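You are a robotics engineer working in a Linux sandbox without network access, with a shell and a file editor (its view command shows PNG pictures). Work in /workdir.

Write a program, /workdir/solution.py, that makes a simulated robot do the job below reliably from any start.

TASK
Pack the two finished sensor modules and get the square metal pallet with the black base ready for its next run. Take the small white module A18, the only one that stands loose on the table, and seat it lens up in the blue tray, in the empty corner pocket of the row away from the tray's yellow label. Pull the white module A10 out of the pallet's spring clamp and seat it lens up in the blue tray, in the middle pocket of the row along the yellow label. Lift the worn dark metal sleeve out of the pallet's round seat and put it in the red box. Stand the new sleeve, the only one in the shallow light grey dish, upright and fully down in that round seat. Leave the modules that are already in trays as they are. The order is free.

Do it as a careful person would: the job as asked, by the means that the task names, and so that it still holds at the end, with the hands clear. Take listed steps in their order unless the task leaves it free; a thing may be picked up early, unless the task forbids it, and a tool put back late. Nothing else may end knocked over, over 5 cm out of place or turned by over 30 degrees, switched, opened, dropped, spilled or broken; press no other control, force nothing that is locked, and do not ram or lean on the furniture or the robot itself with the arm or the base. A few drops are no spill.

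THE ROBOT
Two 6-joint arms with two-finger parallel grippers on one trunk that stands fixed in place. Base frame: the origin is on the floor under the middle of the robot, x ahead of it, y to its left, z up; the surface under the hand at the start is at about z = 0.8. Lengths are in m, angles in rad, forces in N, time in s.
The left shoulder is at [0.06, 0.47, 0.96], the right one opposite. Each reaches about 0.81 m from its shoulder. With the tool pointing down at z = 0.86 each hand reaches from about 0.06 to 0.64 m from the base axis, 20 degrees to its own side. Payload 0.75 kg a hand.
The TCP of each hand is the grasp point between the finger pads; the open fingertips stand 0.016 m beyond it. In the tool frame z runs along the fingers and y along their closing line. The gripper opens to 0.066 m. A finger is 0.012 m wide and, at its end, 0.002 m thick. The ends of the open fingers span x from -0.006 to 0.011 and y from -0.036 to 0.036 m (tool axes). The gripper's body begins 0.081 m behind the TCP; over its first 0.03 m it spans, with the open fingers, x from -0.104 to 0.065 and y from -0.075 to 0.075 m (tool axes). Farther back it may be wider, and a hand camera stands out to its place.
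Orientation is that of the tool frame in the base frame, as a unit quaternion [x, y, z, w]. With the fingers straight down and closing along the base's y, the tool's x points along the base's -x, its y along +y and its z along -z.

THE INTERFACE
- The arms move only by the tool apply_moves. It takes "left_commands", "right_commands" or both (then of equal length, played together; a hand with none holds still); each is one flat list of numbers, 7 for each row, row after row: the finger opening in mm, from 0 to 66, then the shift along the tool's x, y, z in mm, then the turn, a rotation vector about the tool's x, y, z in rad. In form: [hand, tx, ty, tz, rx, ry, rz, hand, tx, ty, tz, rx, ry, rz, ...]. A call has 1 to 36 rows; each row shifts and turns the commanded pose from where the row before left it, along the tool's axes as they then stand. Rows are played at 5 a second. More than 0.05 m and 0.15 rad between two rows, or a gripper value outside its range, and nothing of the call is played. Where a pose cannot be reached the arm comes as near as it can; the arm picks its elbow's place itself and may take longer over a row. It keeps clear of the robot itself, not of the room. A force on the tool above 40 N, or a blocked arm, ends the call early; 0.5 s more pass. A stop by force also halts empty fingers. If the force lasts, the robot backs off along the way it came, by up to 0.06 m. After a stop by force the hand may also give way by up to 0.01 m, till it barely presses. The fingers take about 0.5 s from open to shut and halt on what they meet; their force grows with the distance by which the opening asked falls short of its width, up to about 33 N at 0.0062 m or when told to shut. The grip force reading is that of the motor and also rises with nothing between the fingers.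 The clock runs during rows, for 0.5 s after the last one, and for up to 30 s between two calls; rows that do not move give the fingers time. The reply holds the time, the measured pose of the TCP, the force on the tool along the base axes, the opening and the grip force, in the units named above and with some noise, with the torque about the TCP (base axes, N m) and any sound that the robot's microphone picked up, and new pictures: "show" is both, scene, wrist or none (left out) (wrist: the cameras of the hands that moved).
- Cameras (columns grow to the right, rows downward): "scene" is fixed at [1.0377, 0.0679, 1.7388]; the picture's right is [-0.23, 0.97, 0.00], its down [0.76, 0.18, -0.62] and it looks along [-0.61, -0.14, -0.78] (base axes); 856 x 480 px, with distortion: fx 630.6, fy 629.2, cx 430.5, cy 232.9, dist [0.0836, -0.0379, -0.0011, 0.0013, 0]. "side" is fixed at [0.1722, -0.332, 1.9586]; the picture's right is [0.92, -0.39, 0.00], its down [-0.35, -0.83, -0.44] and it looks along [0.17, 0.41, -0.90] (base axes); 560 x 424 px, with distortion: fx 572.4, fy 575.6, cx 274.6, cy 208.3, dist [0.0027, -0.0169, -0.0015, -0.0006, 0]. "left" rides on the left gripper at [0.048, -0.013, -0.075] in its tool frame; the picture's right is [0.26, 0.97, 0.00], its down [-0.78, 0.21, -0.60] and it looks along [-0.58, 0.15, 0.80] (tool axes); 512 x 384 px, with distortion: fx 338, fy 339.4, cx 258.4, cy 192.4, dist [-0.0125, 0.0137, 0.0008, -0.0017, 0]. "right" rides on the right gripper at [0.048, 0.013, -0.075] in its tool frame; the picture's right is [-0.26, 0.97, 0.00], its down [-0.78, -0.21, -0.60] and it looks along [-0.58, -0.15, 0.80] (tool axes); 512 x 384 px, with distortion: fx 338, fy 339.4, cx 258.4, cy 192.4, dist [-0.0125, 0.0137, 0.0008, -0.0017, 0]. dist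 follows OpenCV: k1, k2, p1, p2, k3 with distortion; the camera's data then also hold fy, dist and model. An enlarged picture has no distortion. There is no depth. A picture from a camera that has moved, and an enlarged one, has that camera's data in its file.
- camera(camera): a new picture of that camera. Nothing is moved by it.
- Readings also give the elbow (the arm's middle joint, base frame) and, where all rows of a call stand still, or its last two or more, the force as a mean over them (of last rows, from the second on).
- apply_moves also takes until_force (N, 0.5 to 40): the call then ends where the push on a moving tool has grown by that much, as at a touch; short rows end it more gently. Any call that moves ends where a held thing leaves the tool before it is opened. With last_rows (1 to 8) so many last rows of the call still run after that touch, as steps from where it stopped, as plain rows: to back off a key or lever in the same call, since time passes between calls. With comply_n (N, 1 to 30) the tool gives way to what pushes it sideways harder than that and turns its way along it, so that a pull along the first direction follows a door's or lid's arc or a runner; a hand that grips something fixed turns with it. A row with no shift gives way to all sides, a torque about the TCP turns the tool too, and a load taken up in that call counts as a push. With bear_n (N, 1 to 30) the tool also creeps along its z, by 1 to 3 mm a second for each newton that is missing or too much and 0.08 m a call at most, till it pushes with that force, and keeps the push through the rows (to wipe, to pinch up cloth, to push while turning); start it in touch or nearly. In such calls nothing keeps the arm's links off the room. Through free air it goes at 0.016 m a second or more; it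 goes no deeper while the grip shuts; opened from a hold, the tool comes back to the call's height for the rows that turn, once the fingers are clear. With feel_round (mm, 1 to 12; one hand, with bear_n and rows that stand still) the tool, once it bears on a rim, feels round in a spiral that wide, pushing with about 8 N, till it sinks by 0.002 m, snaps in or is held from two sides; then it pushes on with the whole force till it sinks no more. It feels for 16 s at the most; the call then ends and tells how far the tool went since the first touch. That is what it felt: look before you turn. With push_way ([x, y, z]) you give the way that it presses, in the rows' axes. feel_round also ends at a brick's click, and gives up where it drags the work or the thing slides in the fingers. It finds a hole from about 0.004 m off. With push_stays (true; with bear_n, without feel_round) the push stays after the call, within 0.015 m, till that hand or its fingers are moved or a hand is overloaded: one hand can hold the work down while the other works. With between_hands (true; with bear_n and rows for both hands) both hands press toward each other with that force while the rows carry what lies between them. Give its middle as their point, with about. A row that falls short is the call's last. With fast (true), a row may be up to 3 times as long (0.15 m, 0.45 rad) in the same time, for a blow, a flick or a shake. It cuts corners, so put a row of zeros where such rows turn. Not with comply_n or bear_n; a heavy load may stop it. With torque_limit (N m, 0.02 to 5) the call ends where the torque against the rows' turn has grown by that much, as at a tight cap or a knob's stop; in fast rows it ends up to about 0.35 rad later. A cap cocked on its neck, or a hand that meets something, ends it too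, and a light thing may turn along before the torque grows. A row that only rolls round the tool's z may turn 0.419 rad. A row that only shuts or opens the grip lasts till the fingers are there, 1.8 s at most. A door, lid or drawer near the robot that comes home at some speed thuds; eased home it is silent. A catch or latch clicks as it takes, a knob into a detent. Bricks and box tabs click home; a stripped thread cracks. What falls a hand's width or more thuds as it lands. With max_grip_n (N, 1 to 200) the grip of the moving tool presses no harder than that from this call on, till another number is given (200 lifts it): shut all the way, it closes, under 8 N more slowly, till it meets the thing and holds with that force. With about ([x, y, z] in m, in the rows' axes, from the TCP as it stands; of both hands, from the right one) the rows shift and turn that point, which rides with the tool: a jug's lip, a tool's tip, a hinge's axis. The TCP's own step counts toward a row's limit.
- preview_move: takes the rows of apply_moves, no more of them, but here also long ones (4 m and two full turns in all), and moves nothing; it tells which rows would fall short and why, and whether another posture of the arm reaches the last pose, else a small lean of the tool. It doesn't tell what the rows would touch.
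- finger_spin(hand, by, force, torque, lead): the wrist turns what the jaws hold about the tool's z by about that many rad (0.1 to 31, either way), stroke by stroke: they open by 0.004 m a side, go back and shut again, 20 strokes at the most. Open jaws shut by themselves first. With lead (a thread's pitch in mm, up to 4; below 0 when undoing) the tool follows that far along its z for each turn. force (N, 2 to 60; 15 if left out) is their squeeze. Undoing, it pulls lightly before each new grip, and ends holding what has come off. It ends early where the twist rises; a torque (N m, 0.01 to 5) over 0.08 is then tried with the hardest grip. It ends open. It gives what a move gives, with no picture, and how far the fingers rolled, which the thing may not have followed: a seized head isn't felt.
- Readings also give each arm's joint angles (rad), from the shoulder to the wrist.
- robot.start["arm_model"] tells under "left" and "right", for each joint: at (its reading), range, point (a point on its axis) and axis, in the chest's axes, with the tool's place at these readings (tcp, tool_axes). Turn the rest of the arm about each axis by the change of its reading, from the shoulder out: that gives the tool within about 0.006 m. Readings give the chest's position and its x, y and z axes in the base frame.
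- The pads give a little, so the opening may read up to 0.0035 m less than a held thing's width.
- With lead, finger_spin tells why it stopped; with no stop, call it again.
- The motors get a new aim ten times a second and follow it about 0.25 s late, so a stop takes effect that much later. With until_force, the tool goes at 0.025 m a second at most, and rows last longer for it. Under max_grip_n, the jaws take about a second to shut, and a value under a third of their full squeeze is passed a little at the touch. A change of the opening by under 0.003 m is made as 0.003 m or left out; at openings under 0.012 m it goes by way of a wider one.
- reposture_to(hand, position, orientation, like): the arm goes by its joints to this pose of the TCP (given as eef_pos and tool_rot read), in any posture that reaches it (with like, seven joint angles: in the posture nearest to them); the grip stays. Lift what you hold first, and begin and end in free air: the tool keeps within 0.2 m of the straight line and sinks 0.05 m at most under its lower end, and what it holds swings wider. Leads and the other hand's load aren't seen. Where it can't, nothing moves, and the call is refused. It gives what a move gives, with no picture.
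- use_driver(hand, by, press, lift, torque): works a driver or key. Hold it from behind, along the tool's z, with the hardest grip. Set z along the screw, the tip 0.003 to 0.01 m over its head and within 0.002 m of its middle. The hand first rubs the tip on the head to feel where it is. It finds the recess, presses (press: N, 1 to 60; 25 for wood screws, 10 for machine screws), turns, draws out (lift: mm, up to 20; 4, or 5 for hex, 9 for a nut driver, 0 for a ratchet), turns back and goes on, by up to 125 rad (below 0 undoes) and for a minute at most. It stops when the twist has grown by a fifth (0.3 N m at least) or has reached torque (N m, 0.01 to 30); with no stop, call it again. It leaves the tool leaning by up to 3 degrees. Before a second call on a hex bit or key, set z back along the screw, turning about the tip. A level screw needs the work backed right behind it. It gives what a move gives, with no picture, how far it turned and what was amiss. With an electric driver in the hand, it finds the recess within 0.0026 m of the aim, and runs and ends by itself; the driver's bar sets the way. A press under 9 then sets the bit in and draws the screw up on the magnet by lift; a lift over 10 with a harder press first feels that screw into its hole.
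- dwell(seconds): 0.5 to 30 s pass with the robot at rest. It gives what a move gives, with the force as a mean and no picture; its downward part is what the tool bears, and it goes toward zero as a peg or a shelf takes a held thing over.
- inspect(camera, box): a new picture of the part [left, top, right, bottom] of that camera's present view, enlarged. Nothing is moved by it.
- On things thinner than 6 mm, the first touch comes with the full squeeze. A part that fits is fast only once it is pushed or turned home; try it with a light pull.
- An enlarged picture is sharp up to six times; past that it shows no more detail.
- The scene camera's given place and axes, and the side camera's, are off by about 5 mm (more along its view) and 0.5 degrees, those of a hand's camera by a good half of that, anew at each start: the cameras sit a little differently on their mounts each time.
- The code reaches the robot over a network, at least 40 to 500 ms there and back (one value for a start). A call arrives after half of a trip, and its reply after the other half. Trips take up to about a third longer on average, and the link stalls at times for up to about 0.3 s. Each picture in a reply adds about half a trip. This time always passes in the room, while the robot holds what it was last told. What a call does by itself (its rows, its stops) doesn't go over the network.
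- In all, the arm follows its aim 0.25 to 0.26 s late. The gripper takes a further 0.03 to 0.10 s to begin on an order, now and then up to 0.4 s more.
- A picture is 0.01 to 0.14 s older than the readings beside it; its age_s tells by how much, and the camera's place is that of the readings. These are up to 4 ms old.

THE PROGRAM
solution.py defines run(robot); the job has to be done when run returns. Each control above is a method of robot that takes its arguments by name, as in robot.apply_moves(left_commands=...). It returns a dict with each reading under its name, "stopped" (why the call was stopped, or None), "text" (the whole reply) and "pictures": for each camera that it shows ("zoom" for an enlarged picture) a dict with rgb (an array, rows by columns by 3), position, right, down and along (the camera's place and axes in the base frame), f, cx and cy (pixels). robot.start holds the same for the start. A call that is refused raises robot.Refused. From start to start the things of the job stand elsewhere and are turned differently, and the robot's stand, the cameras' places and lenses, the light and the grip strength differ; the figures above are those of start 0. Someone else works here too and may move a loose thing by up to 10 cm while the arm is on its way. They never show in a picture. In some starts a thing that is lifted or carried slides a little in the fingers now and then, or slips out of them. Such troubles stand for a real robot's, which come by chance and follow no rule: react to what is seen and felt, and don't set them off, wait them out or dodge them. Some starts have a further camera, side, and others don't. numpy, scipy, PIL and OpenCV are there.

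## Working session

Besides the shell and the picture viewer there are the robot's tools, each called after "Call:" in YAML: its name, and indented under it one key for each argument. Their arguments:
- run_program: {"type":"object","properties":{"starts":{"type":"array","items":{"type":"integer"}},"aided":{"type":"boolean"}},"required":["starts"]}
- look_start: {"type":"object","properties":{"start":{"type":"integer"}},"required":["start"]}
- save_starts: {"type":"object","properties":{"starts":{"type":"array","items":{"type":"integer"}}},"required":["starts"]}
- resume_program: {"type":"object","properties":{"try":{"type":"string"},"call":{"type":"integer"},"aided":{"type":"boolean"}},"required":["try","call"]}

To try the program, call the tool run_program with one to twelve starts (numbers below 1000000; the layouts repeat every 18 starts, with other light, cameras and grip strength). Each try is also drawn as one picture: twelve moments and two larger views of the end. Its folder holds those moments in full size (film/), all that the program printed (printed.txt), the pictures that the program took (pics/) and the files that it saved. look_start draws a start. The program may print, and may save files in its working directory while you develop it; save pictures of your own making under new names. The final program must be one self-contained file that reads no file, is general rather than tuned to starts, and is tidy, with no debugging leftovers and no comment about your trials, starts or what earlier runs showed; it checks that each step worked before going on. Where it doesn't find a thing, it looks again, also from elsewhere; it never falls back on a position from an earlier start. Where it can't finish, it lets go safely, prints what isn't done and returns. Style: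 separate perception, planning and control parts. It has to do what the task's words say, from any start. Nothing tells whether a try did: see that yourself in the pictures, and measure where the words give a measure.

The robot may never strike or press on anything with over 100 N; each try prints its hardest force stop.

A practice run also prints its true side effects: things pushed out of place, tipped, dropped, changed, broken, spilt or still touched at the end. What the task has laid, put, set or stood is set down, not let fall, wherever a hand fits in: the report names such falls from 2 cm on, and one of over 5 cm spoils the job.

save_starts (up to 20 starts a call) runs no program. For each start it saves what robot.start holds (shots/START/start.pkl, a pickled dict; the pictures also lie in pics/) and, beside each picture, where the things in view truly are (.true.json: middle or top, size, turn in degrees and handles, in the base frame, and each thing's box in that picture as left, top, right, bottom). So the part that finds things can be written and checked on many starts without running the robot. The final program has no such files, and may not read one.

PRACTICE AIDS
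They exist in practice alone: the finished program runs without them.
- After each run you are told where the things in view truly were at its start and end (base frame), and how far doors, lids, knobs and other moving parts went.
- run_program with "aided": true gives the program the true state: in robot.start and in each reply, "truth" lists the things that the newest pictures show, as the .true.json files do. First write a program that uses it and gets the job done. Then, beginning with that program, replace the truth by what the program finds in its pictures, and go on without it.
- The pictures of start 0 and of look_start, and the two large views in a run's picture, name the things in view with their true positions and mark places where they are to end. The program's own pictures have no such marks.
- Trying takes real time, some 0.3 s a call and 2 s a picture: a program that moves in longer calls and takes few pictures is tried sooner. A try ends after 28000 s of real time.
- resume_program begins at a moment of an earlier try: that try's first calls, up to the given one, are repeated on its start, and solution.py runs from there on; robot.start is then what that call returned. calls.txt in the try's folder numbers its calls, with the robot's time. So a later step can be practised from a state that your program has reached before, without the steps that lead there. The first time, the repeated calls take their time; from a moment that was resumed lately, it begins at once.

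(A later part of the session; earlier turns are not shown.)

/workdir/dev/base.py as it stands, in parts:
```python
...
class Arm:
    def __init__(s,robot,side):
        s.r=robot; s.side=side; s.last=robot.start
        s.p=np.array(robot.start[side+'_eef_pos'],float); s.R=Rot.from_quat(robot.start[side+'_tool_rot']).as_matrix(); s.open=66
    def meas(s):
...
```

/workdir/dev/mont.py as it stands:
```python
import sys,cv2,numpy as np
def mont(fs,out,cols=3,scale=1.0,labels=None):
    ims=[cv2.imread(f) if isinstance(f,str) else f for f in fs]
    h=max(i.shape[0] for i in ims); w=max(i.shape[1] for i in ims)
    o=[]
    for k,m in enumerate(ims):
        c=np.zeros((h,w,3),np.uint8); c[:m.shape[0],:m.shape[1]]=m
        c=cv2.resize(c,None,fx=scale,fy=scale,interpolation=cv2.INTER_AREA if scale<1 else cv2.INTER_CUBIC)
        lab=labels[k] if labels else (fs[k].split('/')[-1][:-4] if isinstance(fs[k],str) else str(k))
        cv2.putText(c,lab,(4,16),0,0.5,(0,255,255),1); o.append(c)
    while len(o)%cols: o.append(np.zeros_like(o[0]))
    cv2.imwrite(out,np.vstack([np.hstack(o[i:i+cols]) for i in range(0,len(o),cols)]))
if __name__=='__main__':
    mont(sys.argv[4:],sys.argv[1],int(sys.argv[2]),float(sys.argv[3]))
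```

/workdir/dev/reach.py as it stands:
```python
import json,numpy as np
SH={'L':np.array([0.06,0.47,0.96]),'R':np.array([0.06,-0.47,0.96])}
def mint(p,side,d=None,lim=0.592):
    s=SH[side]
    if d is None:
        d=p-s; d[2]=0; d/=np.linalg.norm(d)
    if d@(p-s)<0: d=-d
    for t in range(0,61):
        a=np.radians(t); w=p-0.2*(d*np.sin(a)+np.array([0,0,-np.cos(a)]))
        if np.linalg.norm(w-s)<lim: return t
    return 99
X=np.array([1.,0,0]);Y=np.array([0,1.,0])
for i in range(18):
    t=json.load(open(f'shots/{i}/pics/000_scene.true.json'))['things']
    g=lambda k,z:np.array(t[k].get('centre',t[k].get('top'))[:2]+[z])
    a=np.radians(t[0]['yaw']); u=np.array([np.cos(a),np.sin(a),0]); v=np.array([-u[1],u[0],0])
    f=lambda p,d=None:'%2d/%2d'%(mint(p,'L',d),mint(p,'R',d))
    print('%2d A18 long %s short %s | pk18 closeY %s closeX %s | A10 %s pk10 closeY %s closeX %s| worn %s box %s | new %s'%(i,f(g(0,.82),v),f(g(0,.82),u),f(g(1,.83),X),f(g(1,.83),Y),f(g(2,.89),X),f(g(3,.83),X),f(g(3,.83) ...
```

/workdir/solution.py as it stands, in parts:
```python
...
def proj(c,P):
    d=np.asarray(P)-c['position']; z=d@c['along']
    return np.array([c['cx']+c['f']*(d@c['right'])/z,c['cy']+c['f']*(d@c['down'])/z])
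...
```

View /workdir/v/a.png

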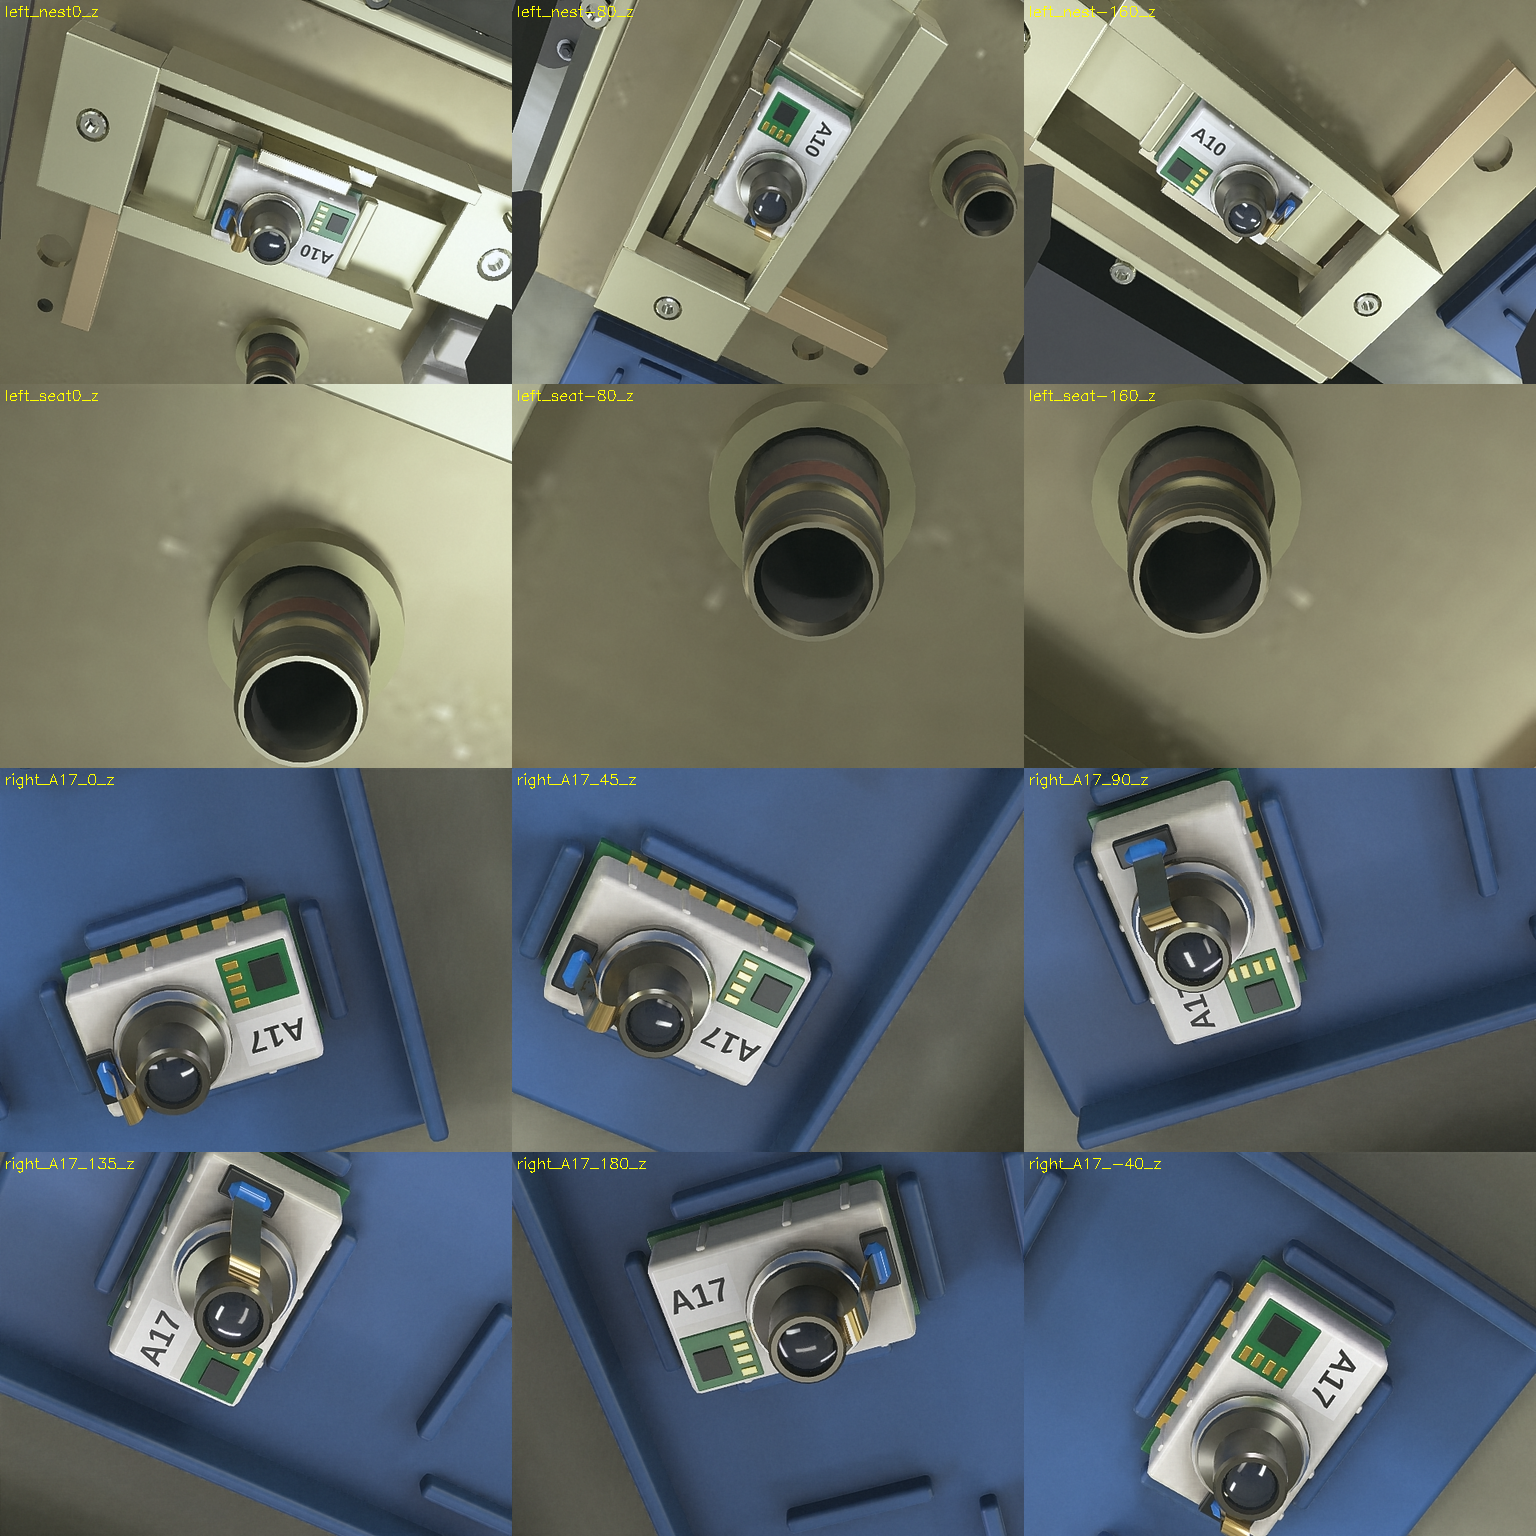

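```bash
cd /workdir; mkdir -p src
cat > src/p1_geometry.py <<'E'
"""Packs two sensor modules into the blue tray and changes the sleeve of the pallet.

Parts: geometry, shapes of the things, perception, planning, control, the job.
Poses are 4x4 matrices. The shapes are written in millimetres, all else in metres.
"""
import itertools
import math

import cv2
import numpy as np
from scipy.spatial import ConvexHull
from scipy.spatial.transform import Rotation

MM = 0.001
DEG = math.pi / 180
TABLE = 0.8
EX, EY, EZ = np.eye(3)


# ======================================================================== geometry

def unit(v):
    v = np.asarray(v, float)
    return v / (np.linalg.norm(v, axis=-1, keepdims=True) + 1e-12)


def rot(vector):
    return cv2.Rodrigues(np.asarray(vector, float))[0]


def rotvec(matrix):
    return Rotation.from_matrix(matrix).as_rotvec()


def pose(position=(0, 0, 0), rotation=np.eye(3)):
    T = np.eye(4)
    T[:3, :3], T[:3, 3] = rotation, position
    return T


def standing(x, y, yaw=0.0, z=TABLE):
    return pose((x, y, z), rot(yaw * EZ))


def inverse(T):
    return pose(-T[:3, :3].T @ T[:3, 3], T[:3, :3].T)


def apply(T, points):
    return np.asarray(points, float) @ T[:3, :3].T + T[:3, 3]


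def shifted(T, shift):
    return pose(shift) @ T


def twist(step):
    """The small motion (shift, turn) as a pose."""
    return pose(step[:3], rot(step[3:]))


def difference(A, B):
    """The motion (shift, turn), in the axes of A, that leads from A to B."""
    D = inverse(A) @ B
    return np.concatenate([D[:3, 3], rotvec(D[:3, :3])])


def adjoint(T):
    """Carries a small motion from the frame T into the frame that T is given in."""
    R = T[:3, :3]
    A = np.zeros((6, 6))
    A[:3, :3] = A[3:, 3:] = R
    A[:3, 3:] = np.cross(T[:3, 3], R.T).T
    return A


def spread(shift, turn):
    """Covariance of a small motion with these standard deviations."""
    return np.diag(np.concatenate([np.broadcast_to(shift, 3), np.broadcast_to(turn, 3)]) ** 2)


def yaw_of(T):
    return math.atan2(T[1, 0], T[0, 0])


def angle_between(a, b):
    return math.acos(float(np.clip(unit(a) @ unit(b), -1, 1)))


def wrap(angle):
    return (angle + math.pi) % (2 * math.pi) - math.pi


class Solid:
    """A convex body, kept as its corners and as the planes n.x + d <= 0."""

    def __init__(self, corners, planes=None):
        self.corners = np.asarray(corners, float)
        if planes is None:
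            planes = ConvexHull(self.corners).equations
            planes = planes[np.unique(planes.round(5) + 0.0, axis=0, return_index=True)[1]]
        self.planes = planes

    @staticmethod
    def box(xs, ys, zs):
        return Solid(np.array(list(itertools.product(xs, ys, zs))) * MM)

    @staticmethod
    def round(x, y, radius, zs, top_radius=None):
        angles = np.arange(16) * math.pi / 8
        rings = zip(zs, (radius, top_radius or radius))
        return Solid(np.array([(x + r * math.cos(a), y + r * math.sin(a), z)
                               for z, r in rings for a in angles]) * MM)

    def moved(self, T):
        normals = self.planes[:, :3] @ T[:3, :3].T
        return Solid(apply(T, self.corners), np.c_[normals, self.planes[:, 3] - normals @ T[:3, 3]])

    def distance(self, points):
        """Distance of points from the body (a lower bound near its edges; below 0 inside)."""
        return (points @ self.planes[:, :3].T + self.planes[:, 3]).max(axis=-1)

    def hides(self, eye, points, grown):
        """Which lines of sight from the eye to the points pass through the body."""
        at_eye = self.planes[:, :3] @ eye + self.planes[:, 3] - grown
        at_points = points @ self.planes[:, :3].T + self.planes[:, 3] - grown
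        slope = at_points - at_eye
        crossing = -at_eye / np.where(np.abs(slope) < 1e-12, 1e-12, slope)
        enters = np.where(slope < 0, crossing, 0).max(axis=1)
        leaves = np.where(slope >= 0, crossing, 1).min(axis=1)
        return np.maximum(enters, 0) < np.minimum(leaves, 1)
E
cat > src/p2_shape.py <<'E'


# ======================================================================== shapes

# How the colour (log RGB) inside an edge differs from the colour outside; zeros if not known.
ANY = np.zeros(3)
BRIGHT = unit([1, 1, 1])
DARK = -BRIGHT
GREEN = unit([-0.8, 0.7, -0.1])
DEEP_GREEN = unit([-1, -0.4, -0.7])
BLUE = unit([-1, -0.2, 0.7])
YELLOW = unit([1, 0.5, -0.8])
RED = unit([0.5, -0.8, -0.8])


class Shape:
    """What a thing looks like: points along its edges, and the bodies that can hide them."""

    def __init__(self, spacing):
        self.spacing = spacing
        self.rows = np.zeros((0, 12))
        self.solids = []
        self.barrels = []

    def _add(self, points, along, outward, tone):
        parts = np.broadcast_arrays(points * MM, unit(along), unit(outward), tone)
        self.rows = np.vstack([self.rows, np.hstack(parts)])

    def _count(self, length):
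        return max(2, round(length / self.spacing))

    def line(self, a, b, outward=EZ, tone=ANY, trim=0.5):
        a, b = np.array(a, float), np.array(b, float)
        length = np.linalg.norm(b - a)
        count = self._count(length - 2 * trim)
        steps = trim + (np.arange(count) + 0.5) / count * (length - 2 * trim)
        self._add(a + steps[:, None] * unit(b - a), b - a, outward, tone)

    def rectangle(self, xs, ys, z, tone=ANY, trim=0.5, below=False, sides="xXyY"):
        """The outline of a level face; with below, the lower edges of four upright faces."""
        (x0, x1), (y0, y1) = xs, ys
        edges = {"x": ((x0, y0, z), (x0, y1, z), -EX), "X": ((x1, y0, z), (x1, y1, z), EX),
                 "y": ((x0, y0, z), (x1, y0, z), -EY), "Y": ((x0, y1, z), (x1, y1, z), EY)}
        for a, b, outward in (edges[side] for side in sides):
            self.line(a, b, -EZ if below else outward, tone, trim)

    def circle(self, x, y, z, radius, tone=ANY):
        count = max(8, self._count(2 * math.pi * radius))
        angles = np.arange(count) * 2 * math.pi / count
        radial = np.c_[np.cos(angles), np.sin(angles), np.zeros(count)]
        self._add((x, y, z) + radius * radial, np.cross(EZ, radial), radial, tone)

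    def block(self, xs, ys, zs, top=ANY, foot=ANY, upright=True, trim=0.5):
        self.solids.append(Solid.box(xs, ys, zs))
        if top is not None:
            self.rectangle(xs, ys, zs[1], top, trim)
        if foot is not None:
            self.rectangle(xs, ys, zs[0], foot, trim, below=True)
        if upright:
            for x, y in itertools.product(xs, ys):
                self.line((x, y, zs[0]), (x, y, zs[1]), EX, ANY, trim)

    def barrel(self, x, y, radius, zs, tone=ANY):
        """An upright cylinder, whose outline depends on where it is seen from."""
        self.solids.append(Solid.round(x, y, radius, zs))
        self.barrels.append((np.array([x, y, 0.0]) * MM, radius * MM, zs, tone))

    def edges_from(self, eye):
        """Rows of (point, direction, outward, tone), with the outlines as seen from the eye."""
        rows = [self.rows]
        for centre, radius, (z0, z1), tone in self.barrels:
            toward = (eye - centre) * (1, 1, 0)
            cosine = radius / max(np.linalg.norm(toward), 1e-6)
            if cosine > 0.7:
                continue
            count = self._count(z1 - z0)
            heights = (z0 + (np.arange(count) + 0.5) / count * (z1 - z0)) * MM
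            for sine in (math.sqrt(1 - cosine ** 2), -math.sqrt(1 - cosine ** 2)):
                outward = cosine * unit(toward) + sine * np.cross(EZ, unit(toward))
                points = centre + radius * outward + heights[:, None] * EZ
                rows.append(np.hstack(np.broadcast_arrays(points, EZ, outward, tone)))
        return np.vstack(rows)
E
cat > src/p4_perception.py <<'E'


# ======================================================================== perception

class View:
    """A picture with its camera. Other bodies that stand in the way go into `screens`."""

    def __init__(self, picture):
        self.rgb = np.asarray(picture["rgb"])
        axes = np.array([picture["right"], picture["down"], picture["along"]], float).T
        u, _, vt = np.linalg.svd(axes)
        self.pose = pose(picture["position"], u @ vt)
        self.focal = np.array([picture["f"], picture.get("fy", picture["f"])], float)
        self.centre = np.array([picture["cx"], picture["cy"]], float) - 0.5
        self.lens = np.array(picture.get("dist", np.zeros(5)), float)
        self.size = np.array(self.rgb.shape[1::-1])
        self.tones = np.log(self.rgb.astype(np.float32) + 20)
        self.screens = []
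        self._slopes = {}

    def project(self, points):
        """Pixels of points, and their depths."""
        local = (np.asarray(points, float) - self.pose[:3, 3]) @ self.pose[:3, :3]
        depth = local[..., 2]
        x, y = np.clip(np.moveaxis(local[..., :2], -1, 0) / np.maximum(depth, 1e-4), -1.2, 1.2)
        k1, k2, p1, p2, k3 = self.lens
        r2 = x * x + y * y
        radial = 1 + r2 * (k1 + r2 * (k2 + r2 * k3))
        bent = np.stack([x * radial + 2 * p1 * x * y + p2 * (r2 + 2 * x * x),
                         y * radial + 2 * p2 * x * y + p1 * (r2 + 2 * y * y)], axis=-1)
        return bent * self.focal + self.centre, depth

    def on_level(self, pixels, z):
        """Where the lines of sight through these pixels meet the level z."""
        matrix = np.array([[self.focal[0], 0, self.centre[0]], [0, self.focal[1], self.centre[1]], [0, 0, 1]])
        flat = cv2.undistortPoints(np.asarray(pixels, float).reshape(-1, 1, 2), matrix, self.lens)[:, 0]
        rays = np.c_[flat, np.ones(len(flat))] @ self.pose[:3, :3].T
        eye = self.pose[:3, 3]
        return eye + rays * ((z - eye[2]) / np.minimum(rays[:, 2], -0.05))[:, None]

    def inside(self, pixels, margin=2):
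        return ((pixels >= margin) & (pixels <= self.size - 1 - margin)).all(axis=-1)

    def screened(self, points):
        hidden = np.zeros(len(points), bool)
        for solid in self.screens:
            hidden |= solid.hides(self.pose[:3, 3], points, 0.4 * MM)
        return hidden

    def slopes(self, blur):
        """Steps of the tones along the columns and the rows, for edges of this width."""
        if blur not in self._slopes:
            soft = cv2.GaussianBlur(self.tones, (0, 0), blur)
            gain = 2.5 * math.hypot(blur, 1.0) / 8
            self._slopes[blur] = (cv2.Sobel(soft, cv2.CV_32F, 1, 0) * gain,
                                  cv2.Sobel(soft, cv2.CV_32F, 0, 1) * gain)
        return self._slopes[blur]


def sample(image, pixels):
    """The image's values at pixels of any array shape."""
    flat = pixels.reshape(-1, 2).astype(np.float32)
    padded = np.vstack([flat, np.zeros((-len(flat) % 512, 2), np.float32)]).reshape(-1, 512, 2)
    values = cv2.remap(image, padded, None, cv2.INTER_LINEAR, borderMode=cv2.BORDER_CONSTANT)
    return values.reshape(padded.shape[0] * 512, -1)[:len(flat)].reshape(pixels.shape[:-1] + (-1,))


class Outline:
    """The edge points of a shape that a view shows, with the shape at a given pose."""

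    def __init__(self, view, shape, T, most=None, clipped=True):
        eye = apply(inverse(T), view.pose[:3, 3])
        rows = shape.edges_from(eye)
        sight = unit(eye - rows[:, :3])
        keep = np.abs((sight * rows[:, 3:6]).sum(axis=1)) < 0.93
        pixels, depth = view.project(apply(T, rows[:, :3]))
        keep &= (depth > 0.02) & view.inside(pixels, 3 if clipped else -60)
        rows, sight = rows[keep], sight[keep]
        hidden = view.screened(apply(T, rows[:, :3])) if clipped else np.zeros(len(rows), bool)
        for solid in shape.solids:
            hidden |= solid.hides(eye, rows[:, :3] + 0.3 * MM * sight, -0.15 * MM)
        rows = rows[~hidden]
        if most and len(rows) > most:
            rows = rows[np.linspace(0, len(rows) - 1, most).astype(int)]
        self.view, self.rows, self.tones = view, rows, rows[:, 9:]
        self.place(T)

    def __len__(self):
        return len(self.rows)

    def place(self, T):
        self.points = apply(T, self.rows[:, :3])
        self.pixels, self.depth = self.view.project(self.points)
        along, outward = (self.view.project(apply(T, self.rows[:, :3] + 1e-4 * self.rows[:, k:k + 3]))[0]
                          - self.pixels for k in (3, 6))
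        normals = unit(along[:, ::-1] * (1, -1))
        self.normals = normals * np.where((normals * outward).sum(axis=1) < 0, -1, 1)[:, None]

    def steps(self, pixels, blur):
        """Step of the tones across each edge point (points, trials, 2), and how large it is along."""
        gx, gy = (sample(image, pixels) for image in self.view.slopes(blur))
        nx, ny = self.normals.T[:, :, None, None].astype(np.float32)
        across, along = gx * nx + gy * ny, gx * ny - gy * nx
        signed = -(across * self.tones[:, None].astype(np.float32)).sum(axis=2)
        across = np.where(self.tones.any(axis=1)[:, None], signed, np.linalg.norm(across, axis=2))
        return across, np.linalg.norm(along, axis=2)

    def likeness(self, pixels, blur):
        """From about -1 to 1: how well the picture shows each edge point at each trial pixel."""
        across, along = self.steps(pixels, blur)
        return (across - along) / (np.abs(across) + along + 0.15)

    def matches(self, reach, blur=0.8):
        """For each point, how far out along its normal the picture's edge lies, and a weight."""
        offsets = np.arange(-math.ceil(2.5 * reach) - 1, math.ceil(2.5 * reach) + 1.01, 0.5)
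        across, along = self.steps(self.pixels[:, None] + offsets[:, None] * self.normals[:, None], blur)
        before, here, after = across[:, :-2], across[:, 1:-1], across[:, 2:]
        peak = (here > before) & (here >= after) & (here > 0.04)
        found = offsets[1:-1] + 0.25 * (after - before) / np.maximum(2 * here - before - after, 1e-6)
        clear = np.clip((here - along[:, 1:-1]) / (np.abs(here) + 0.15), 0, 1)
        weight = np.where(peak, clear ** 2 * np.exp(-0.5 * np.minimum((found / reach) ** 2, 60)), 0)
        total = weight.sum(axis=1)
        return (weight * np.where(peak, found, 0)).sum(axis=1) / (total + 1e-9), total / (total + 0.15)

    def gradients(self, T):
        """How each point moves along its normal, in pixels, with a small motion of the shape."""
        view = self.view
        local = apply(inverse(view.pose), self.points)
        pull = self.normals * view.focal / local[:, 2:]
        pull = np.c_[pull, -(pull * local[:, :2]).sum(axis=1) / local[:, 2]]
        pull = pull @ view.pose[:3, :3].T @ T[:3, :3]
        return np.c_[pull, np.cross(self.rows[:, :3], pull)]


class Fit:
    """A pose with its covariance, and how well the edges of the shape are seen there."""

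    def __init__(self, T, covariance, score=0.0, count=0):
        self.pose, self.covariance, self.score, self.count = T, covariance, score, count


def refine(view, shape, prior, start=None, reach=4.0):
    """Pulls the shape's edges onto the picture's, weighed against the prior."""
    T = prior.pose if start is None else start
    belief = np.linalg.inv(prior.covariance)
    information = belief
    for width in np.geomspace(reach, 0.9, 4):
        outline = Outline(view, shape, T, most=700)
        if len(outline) < 12:
            return Fit(prior.pose, prior.covariance)
        noise = np.hypot(1.2, 0.4 * MM * view.focal[0] / outline.depth)
        for _ in range(3):
            offsets, weights = outline.matches(width)
            J = outline.gradients(T)
            weighted = J.T * (weights / noise ** 2)
            information = belief + weighted @ J
            T = T @ twist(np.linalg.solve(information, weighted @ offsets - belief @ difference(prior.pose, T)))
            outline.place(T)
    score = outline.likeness(outline.pixels[:, None], 1.0).mean()
    return Fit(T, np.linalg.inv(information), float(score), len(outline))


def best_shifts(view, shape, T, reach, blur, count=1):
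    """Slides the shape's outline over the picture; the best (likeness, pose) pairs."""
    outline = Outline(view, shape, T, most=160)
    if len(outline) < 12:
        return []
    line = np.arange(-math.ceil(reach / blur), math.ceil(reach / blur) + 1) * blur
    shifts = np.stack(np.meshgrid(line, line), axis=-1)
    scores = outline.likeness(outline.pixels[:, None] + shifts.reshape(1, -1, 2), blur).mean(axis=0)
    scores = scores.reshape(shifts.shape[:2])
    peaks = np.argwhere(scores >= cv2.dilate(scores, np.ones((3, 3))))
    peaks = peaks[np.argsort(-scores[tuple(peaks.T)])[:count]]
    scale = outline.depth.mean() / view.focal
    return [(scores[i, j], shifted(T, view.pose[:3, :2] @ (shifts[i, j] * scale))) for i, j in peaks]
E
cat > dev/lib.py <<'E'
import glob,pickle,sys,json,os
sys.path.insert(0,'/workdir/dev')
exec(''.join(open(f).read() for f in sorted(glob.glob('/workdir/src/p*.py'))))
np.set_printoptions(precision=3,suppress=True,linewidth=170)
from mont import mont
def pics(run):
    L=pickle.load(open(f'/workdir/runs/{run}/log.pkl','rb')); o={}
    for e in L:
        if e['kind']=='pic':
            for k,c in e['rep']['pictures'].items():
                o[f"{e['side']}_{e['tag']}{'_z' if k=='zoom' else ''}"]=dict(c,state=e.get('state'),side=e['side'])
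    return o
def draw(view,items,s=1,crop=None):
    im=cv2.resize(view.rgb[...,::-1].copy(),None,fx=s,fy=s,interpolation=cv2.INTER_CUBIC)
    for shape,T in items:
        o=Outline(view,shape,T)
        if not len(o): continue
        off,w=o.matches(1.0)
        for p,k in zip(o.pixels,w):
            cv2.circle(im,tuple(np.round(((p+.5)*s-.5)*8).astype(int)),5,(0,255,0) if k>0.4 else (0,0,255),-1,cv2.LINE_AA,3)
    return im
def things(start):
    t=json.load(open(f'/workdir/shots/{start}/pics/000_scene.true.json'))['things']
    d={k:np.array(t[i].get('centre',t[i].get('top'))) for i,k in enumerate(['A18','pk18','A10','pk10','worn','box','new','seat'])}
    o=dict(A18=standing(*d['A18'][:2],t[0]['yaw']*DEG),box=standing(*d['box'][:2],t[5]['yaw']*DEG),
      pallet=standing(d['seat'][0]-.021,d['seat'][1]-.012),tray=standing(d['pk10'][0]+.027,d['pk10'][1]),
      A10=standing(*d['A10'][:2],-90*DEG,.859),A17=standing(d['pk10'][0]+.054,d['pk10'][1]+.054,-90*DEG,.805),
      worn=standing(*d['worn'][:2],0,.847),new=standing(*d['new'][:2],0,.804),dish=standing(*d['new'][:2],-86*DEG))
    return o
def tri(views,pix,origin):
    A=np.zeros((3,3));b=np.zeros(3);rs=[]
    for v,p in zip(views,pix):
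        e=v.pose[:3,3]; r=unit(v.on_level([p],0.5)[0]-e); M=np.eye(3)-np.outer(r,r); A+=M;b+=M@e; rs.append((M,e))
    X=np.linalg.solve(A,b)
    return (X-origin)*1000,max(np.linalg.norm(M@(X-e)) for M,e in rs)*1000
E
cat > dev/m1.py <<'E'
from lib import *
V={}
for s in (9,14):
    P=pics(f'004_start{s}'); th=things(s)
    for k in ('pal','nest','tray'):
        v=View(P[f'scene_{k}_z']); v.pose=inverse(th['pallet'])@v.pose; v.pose[2,3]+=.8; V[s,k]=v
# fix camera shifts from the sleeve top
top=np.array([.021,.012,.870])
for s,p in ((9,(465,258)),(14,(1259-856,279))):
    v=V[s,'pal']; e=v.pose[:3,3]; r=unit(v.on_level([p],.5)[0]-e); d=(np.eye(3)-np.outer(r,r))@(top-e); print(s,d*1000)
    for k in ('pal','nest','tray'): V[s,k].pose[:3,3]+=d
def T(name,k,a,b,oy=0):
    X,e=tri([V[9,k],V[14,k]],[(a[0],a[1]-oy),(b[0]-856,b[1]-oy)],np.array([0,0,.8])); print('%-14s'%name,X.round(1),round(e,1))
T('plate+x-y','pal',(246,368),(1063,230));T('plate-x+y','pal',(621,180),(1533,323));T('plate-x-y','pal',(309,160),(1361,104))
T('hole1','pal',(561,363),(1231,429));T('hole2','pal',(311,274),(1207,197));T('hole3','pal',(305,302),(1170,217))
T('lever tip -y','pal',(320,290),(1177,216));T('lever tip +y','pal',(339,291),(1184,228))
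T('grey1','pal',(557,262),(1325,340));T('grey2','pal',(606,265),(1350,380));T('grey screw','pal',(581,252),(1349,354));T('grey screw2','pal',(583,229),(1384,336));T('grey3','pal',(608,226),(1408,349))
n=480
T('blkA +x-y','nest',(197,780),(1134,637),n);T('blkA +x+y','nest',(294,784),(1177,697),n);T('blkA -x-y','nest',(225,685),(1276,575),n);T('blkA -x+y','nest',(312,689),(1319,631),n);T('screwA','nest',(252,730),(1228,628),n)
T('front +x-y','nest',(286,799),(1158,706),n);T('front +x+y','nest',(635,822),(1325,951),n);T('front -x+y','nest',(637,801),(1359,935),n);T('front -x-y','nest',(290,783),(1184,695),n)
T('back +x+y','nest',(648,723),(1488,871),n);T('back -x+y','nest',(649,714),(1500,866),n)
T('screwB','pal',(567,202),(1424,301));T('pin1','nest',(697,724),(1511,905),n);T('lens','nest',(447,706),(1299,724),n);T('chip','nest',(516,743),(1357,803),n)
T('blkB +x+y','pal',(612,224),(1418,359));T('blkB -x+y','pal',(615,179),(1486,317));T('blkB +x-y','pal',(532,218),(1374,296))
n=958
print('tray (origin pallet; tray centre = +10,-200)')
T('wall -x-y top','tray',(296,1103),(1327,1064),n);T('wall +x-y top','tray',(187,1283),(1099,1153),n);T('label a','tray',(430,1127),(1380,1151),n);T('label b','tray',(427,1139),(1367,1159),n);T('label c','tray',(531,1146),(1411,1215),n)
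T('rib end','tray',(250,1270),(1153,1173),n);T('rib end','tray',(307,1273),(1179,1210),n);T('rib end','tray',(247,1229),(1187,1143),n);T('rib end','tray',(236,1251),(1155,1154),n)
T('lens17','tray',(539,1222),(1272,1281),n);T('chip17','tray',(582,1243),(1301,1326),n)
E
cd dev; python3 m1.py
```

```text
9 [-3.909 -7.372  5.572]
14 [-1.024 -9.39   7.111]
plate+x-y      [ 77.8 -77.2  47.6] 0.2
plate-x+y      [-77.2  79.6  44.8] 0.2
plate-x-y      [-79.1 -77.   42.8] 0.4
hole1          [60.3 58.3 47.3] 0.6
hole2          [ 13.  -59.9  47.4] 0.0
hole3          [ 32.5 -59.1  46.9] 0.4
lever tip -y   [ 31.3 -52.2  53.8] 0.3
lever tip +y   [ 31.9 -43.4  54.6] 0.3
grey1          [11.  52.1 63.9] 0.8
grey2          [11.5 74.7 63.8] 0.1
grey screw     [ 5.5 63.4 65. ] 0.4
grey screw2    [-11.6  63.3  64.8] 0.2
grey3          [-16.8  74.3  63.8] 0.2
blkA +x-y      [-17.2 -64.5  67.9] 0.0
blkA +x+y      [-16.5 -41.4  69.3] 0.1
blkA -x-y      [-54.9 -64.1  67.8] 0.1
blkA -x+y      [-54.5 -42.7  68.5] 0.2
screwA         [-36.8 -54.6  68.6] 0.0
front +x-y     [-12.  -42.6  68. ] 0.1
front +x+y     [-10.   39.2  69.4] 0.6
front -x+y     [-18.5  39.   68.9] 0.6
front -x-y     [-18.8 -42.7  67.5] 0.0
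back +x+y      [-51.3  38.8  67.6] 0.1
back -x+y      [-54.3  39.   67.9] 0.1
screwB         [-36.6  54.4  60.7] 0.2
pin1           [-50.1  50.6  69.2] 0.1
lens           [-30.3  -7.2  84.7] 0.3
chip           [-35.4   8.8  70.9] 0.1
blkB +x+y      [-19.9  77.4  60.9] 1.6
blkB -x+y      [-54.5  76.6  62.3] 0.2
blkB +x-y      [-20.1  39.8  61.6] 1.0
tray (origin pallet; tray centre = +10,-200)
wall -x-y top  [ -47.3 -281.    12.1] 0.1
wall +x-y top  [  67.7 -282.3   12.4] 1.0
label a        [ -45.9 -221.2    4.4] 0.8
label b        [ -38.7 -220.4    3.6] 0.8
label c        [ -39.2 -175.1    4.2] 0.1
rib end        [  49.6 -265.2    4.1] 1.1
rib end        [  46.7 -242.3    0.3] 2.9
rib end        [  28.8 -273.9    6.2] 1.5
rib end        [  45.  -271.6    9.2] 1.4
lens17         [  37.  -148.2   30.3] 0.6
chip17         [  32.7 -132.6   15.7] 1.9
```

```bash
cd /workdir/dev; cat > ba.py <<'E'
from lib import *
from scipy.spatial import cKDTree
from types import SimpleNamespace as NS
class Fixed(Shape):
    counts={}
    def _count(s,length):
        key=(s.name,s.k); s.k+=1
        if s.record: Fixed.counts[key]=Shape._count(s,length)
        return Fixed.counts[key]
def make(fn,par,record=False):
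    def new(spacing):
        s=Fixed(spacing); s.name=fn.__name__; s.k=0; s.record=record; return s
    s=fn(NS(**par),new); s._count=lambda l:8; return s
def locate(view,shape,T,reach=40,blur=2.5,rolls=(0,),cov=None,count=3):
    c=[]
    for r in rolls: c+=best_shifts(view,shape,T@twist([0,0,0,0,0,r*DEG]),reach,blur,count)
    c.sort(key=lambda x:-x[0])
    cov=spread(0.02,4*DEG) if cov is None else cov
    fits=[refine(view,shape,Fit(T1,cov),reach=2*blur) for s,T1 in c[:count*2]]
    return max(fits,key=lambda f:f.score) if fits else Fit(T,cov)
def bundle(fn,par,obs,fixed=(),widths=(3,3,2,2,1.5,1.2,1,1),sp=1.5):
    """obs: list of [view,T,Tprior,cov]"""
    names=[k for k in par if k not in fixed]; p0=dict(par); par=dict(par); n=len(names)
    for w in widths:
        sh=make(fn,par,True); sh2=[make(fn,{**par,k:par[k]+0.01}) for k in names]
        H=np.eye(n+6*len(obs))*0; g=np.zeros(len(H)); res=[]
        H[:n,:n]+=np.eye(n)/sp**2; g[:n]-=np.array([par[k]-p0[k] for k in names])/sp**2
        for i,(v,T,Tp,cov) in enumerate(obs):
            o=Outline(v,sh,T); eye=apply(inverse(T),v.pose[:3,3]); rows=sh.edges_from(eye)
            idx=cKDTree(rows[:,:9]).query(o.rows[:,:9])[1]
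            off,wt=o.matches(w); Jp=o.gradients(T)
            Jm=np.array([((s.edges_from(eye)[idx,:3]-rows[idx,:3])/0.01*Jp[:,:3]).sum(1) for s in sh2]).T
            J=np.zeros((len(off),len(H))); J[:,:n]=Jm; J[:,n+6*i:n+6*i+6]=Jp
            W=wt/1.2**2; H+=(J.T*W)@J; g+=(J.T*W)@off
            B=np.linalg.inv(cov); sl=slice(n+6*i,n+6*i+6); H[sl,sl]+=B; g[sl]-=B@difference(Tp,T)
            res.append(wt.mean())
        d=np.linalg.solve(H,g)
        for j,k in enumerate(names): par[k]+=d[j]
        for i,o in enumerate(obs): o[1]=o[1]@twist(d[n+6*i:n+6*i+6])
    sd=np.sqrt(np.diag(np.linalg.inv(H)))[:n]
    print('match',np.round(res,2))
    print(', '.join('%s=%.2f%s'%(k,par[k],'?' if sd[j]>0.25 else '') for j,k in enumerate(names)))
    return par
def fingers_rough(pic):
    st=pic['state']; s=pic['side']
    if st is None: return []
    T=pose(st[s+'_eef_pos'],Rotation.from_quat(st[s+'_tool_rot']).as_matrix()); h=st[s+'_opening']*500
    return [Solid(np.array([(x,sg*(h+y),z) for x,y,z in [(-9,-3,19),(9,-3,19),(-9,5,19),(9,5,19),(-22,-3,-60),(22,-3,-60),(-22,40,-60),(22,40,-60)]])*MM).moved(T) for sg in (1,-1)]
def getview(pic):
    v=View(pic); v.screens=fingers_rough(pic); return v
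E
cat > m2.py <<'E'
from ba import *
def module(p,new):
    s=new(1.0)
    s.solids.append(Solid.box((-17,17),(-11,11),(0,p.pz)))
    s.rectangle((-p.px,p.px),(-p.py,p.py),p.pb,GREEN,below=True)
    s.block((-p.hx,p.hx),(-p.hy,p.hy),(p.pz,p.hz),top=None,foot=None,upright=False)
    s.rectangle((-p.hx,p.hx),(-p.hy,p.hy),p.pz,-DEEP_GREEN,trim=2,below=True)
    s.rectangle((-p.tx,p.tx),(-p.ty,p.ty),p.hz,BRIGHT,trim=2)
    s.rectangle((p.cx0,p.cx1),(p.cy0,p.cy1),p.cz,DEEP_GREEN)
    s.rectangle((p.kx0,p.kx1),(p.ky0,p.ky1),p.kz,-GREEN)
    s.circle(p.lx,p.ly,p.b0,p.br0,DARK)
    s.circle(p.lx,p.ly,p.b1,p.br1,ANY)
    s.solids.append(Solid.round(p.lx,p.ly,p.br1,(p.hz,p.b1)))
    s.barrel(p.lx,p.ly,p.lr,(p.b1+3,p.lz-.5),DARK)
    s.circle(p.lx,p.ly,p.lz,p.tr,ANY)
    s.circle(p.lx,p.ly,p.lz,p.gr,DARK)
    s.rectangle((p.nx0,p.nx1),(p.ny0,p.ny1),p.nz,DARK,sides='XyY')
    s.solids.append(Solid.box((p.lx+4,p.nx1-1),(p.ny0+2,p.ny1-2),(p.hz+2,25)))
    return s
par=dict(px=17,py=11,pb=0,pz=1.6,hx=16.5,hy=10.3,tx=16.3,ty=10.1,hz=11,cx0=-15.5,cx1=-5.5,cy0=-9.5,cy1=-.5,cz=11.5,kx0=-14.3,kx1=-9.7,ky0=-7.5,ky1=-2.8,kz=12.3,lx=3.3,ly=0,b0=11,br0=8,b1=13,br1=7.8,lr=4.8,lz=26.5,tr=4.7,gr=3.6,nx0=12.5,nx1=16,ny0=-1,ny1=8,nz=12.5)
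if __name__=='__main__':
    obs=[];names=[]
    sh=make(module,par,True)
    for st in (12,9,14,5):
        P=pics(f'004_start{st}'); th=things(st)
        for k,pic in P.items():
            if not k.endswith('_z'): continue
            T=th['A17'] if 'A17' in k else th['A18'] if 'A18' in k else th['A10'] if 'nest' in k and 'left' in k else None
            if T is None: continue
            v=getview(pic)
            if 'nest' in k: v.screens.append(Solid.box((-19,-11),(-43,39),(47,69)).moved(th['pallet']))
            f=locate(v,sh,T,reach=130,blur=3.5,rolls=(-5,0,5),cov=spread(0.008,3*DEG))
            print(st,k,round(f.score,2),f.count,(difference(T,f.pose)*[1e3,1e3,1e3,57.3,57.3,57.3]).round(1))
            if f.score>0.1: obs.append([v,f.pose,T,spread(0.015,(4 if pic['state'] else .6)*DEG)]); names.append(f'{st}{k}')
    par=bundle(module,par,obs,fixed=('px','pb'))
    sh=make(module,par,True)
    pickle.dump((par,[o[1] for o in obs],names),open('module.pkl','wb'))
    sel=[i for i,n in enumerate(names) if 'A17' in n]
    mont([draw(obs[i][0],[(sh,obs[i][1])]) for i in sel],'../v/a.png',3,1,[names[i] for i in sel])
E
time python3 m2.py
```

```text
12 scene_A18_z 0.31 358 [-6.1  1.7  1.4  1.   1.  -0.2]
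12 side_A18_z 0.38 359 [ 5.6 -8.3 -2.2 -1.2 -1.4  0.3]
12 left_nest40_z 0.25 352 [-11.3  10.2   1.4   0.8   4.3  -4.6]
12 left_nest0_z 0.31 353 [-9.1  8.4  2.1 -1.4  3.5 -5.4]
12 left_nest-40_z 0.33 353 [-8.4  6.9  1.3  0.2  2.7 -4.8]
12 left_nest-80_z 0.34 370 [-8.3  4.8 -1.   2.7  1.1 -4.7]
12 left_nest-120_z 0.48 308 [-10.3   2.8   2.7   0.9   1.2  -5. ]
12 left_nest-160_z 0.43 285 [-12.8   2.6   1.3   1.    3.   -5.1]
12 left_nest-195_z 0.39 247 [-12.8   4.7   3.5   0.8   3.3  -5.1]
12 right_A17_-40_z 0.3 380 [ 8.9  3.5  3.6  1.5 -1.2  2.4]
12 right_A17_0_z 0.36 365 [10.5  5.1  4.   0.8 -1.9  1.8]
12 right_A17_45_z 0.37 354 [10.   8.6  1.2  0.6 -1.4  1.7]
12 right_A17_90_z 0.39 356 [ 8.3 10.1  0.8  2.8 -2.   2. ]
12 right_A17_135_z 0.4 341 [ 4.6  8.8 -2.1  1.8 -1.4  2.2]
12 right_A17_180_z 0.41 358 [ 3.7  6.8  0.   2.9 -0.8  1.6]
9 scene_A18_z 0.31 356 [-5.   7.5 -3.2  0.  -0.4 -0.3]
9 side_A18_z 0.39 417 [-0.8  2.1 -0.9  0.5  0.  -0.3]
14 scene_A18_z 0.4 364 [  0.7 -12.7  -4.7  -1.3   1.   -1. ]
14 side_A18_z 0.41 415 [-1.8 -0.4  2.1  0.6 -0.4 -0.4]
5 scene_A18_z 0.4 351 [-0.1 -2.1  0.2 -1.   1.   0. ]
5 side_A18_z 0.42 378 [ 2.7  2.   3.1  1.   0.4 -0.2]
match [0.59 0.6  0.56 0.55 0.54 0.55 0.68 0.67 0.67 0.55 0.59 0.59 0.61 0.63 0.63 0.6  0.58 0.6  0.6  0.64 0.63]
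py=10.93, pz=0.56, hx=16.14, hy=10.14, tx=16.54, ty=10.18, hz=10.87, cx0=-15.55, cx1=-5.63, cy0=-9.26, cy1=-0.69, cz=11.72, kx0=-14.29, kx1=-9.96, ky0=-7.53, ky1=-3.28, kz=12.45, lx=3.42, ly=-0.18, b0=13.18, br0=8.35, b1=14.58, br1=8.25, lr=4.88, lz=26.49, tr=4.69, gr=3.87, nx0=12.50?, nx1=16.32, ny0=-1.21, ny1=6.98, nz=12.02
real	0m11.310s
user	0m12.861s
sys	0m1.113s
```

View /workdir/v/a.png

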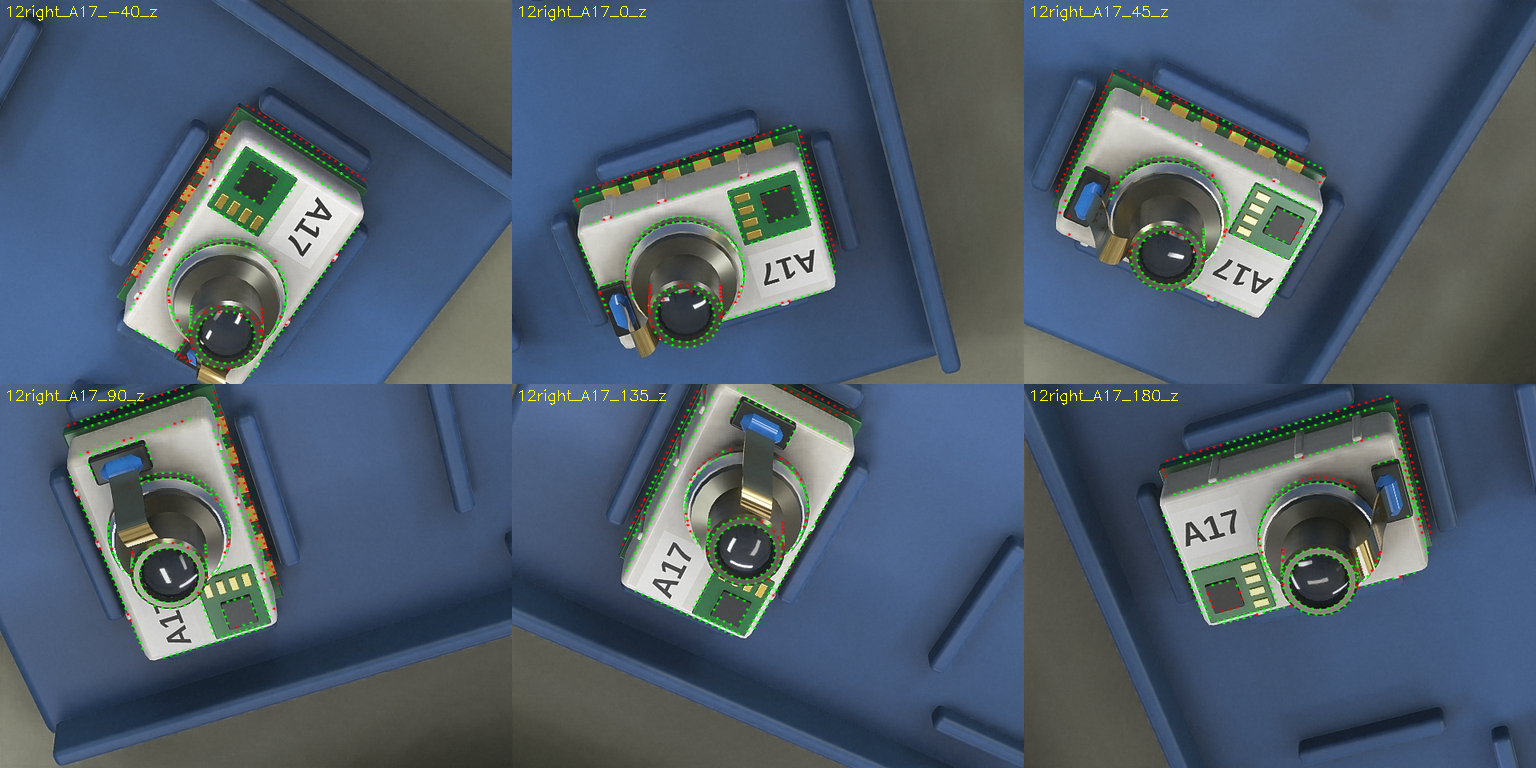

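```bash
cd /workdir/dev; cat > m3.py <<'E'
from m2 import *
par,Ts,names=pickle.load(open('module.pkl','rb')); sh=make(module,par,True)
ims=[]
for st in (12,9,14):
    pic=pics(f'004_start{st}')['scene_A18_z']; v=View(pic); T=Ts[names.index(f'{st}scene_A18_z')]
    c=v.project(apply(T,[0,0,.012]))[0]; x,y=int(c[0]-85),int(c[1]-80)
    ims.append(cv2.resize(v.rgb[y:y+160,x:x+170,::-1],None,fx=3,fy=3,interpolation=cv2.INTER_CUBIC))
X='../runs/004_start12/x/'
mont(ims+[X+'left_pal-40_z.png',X+'left_pal-120_z.png',X+'right_tray45_z.png'],'../v/a.png',3)
E
python3 m3.py
```

```text
(no output)
```

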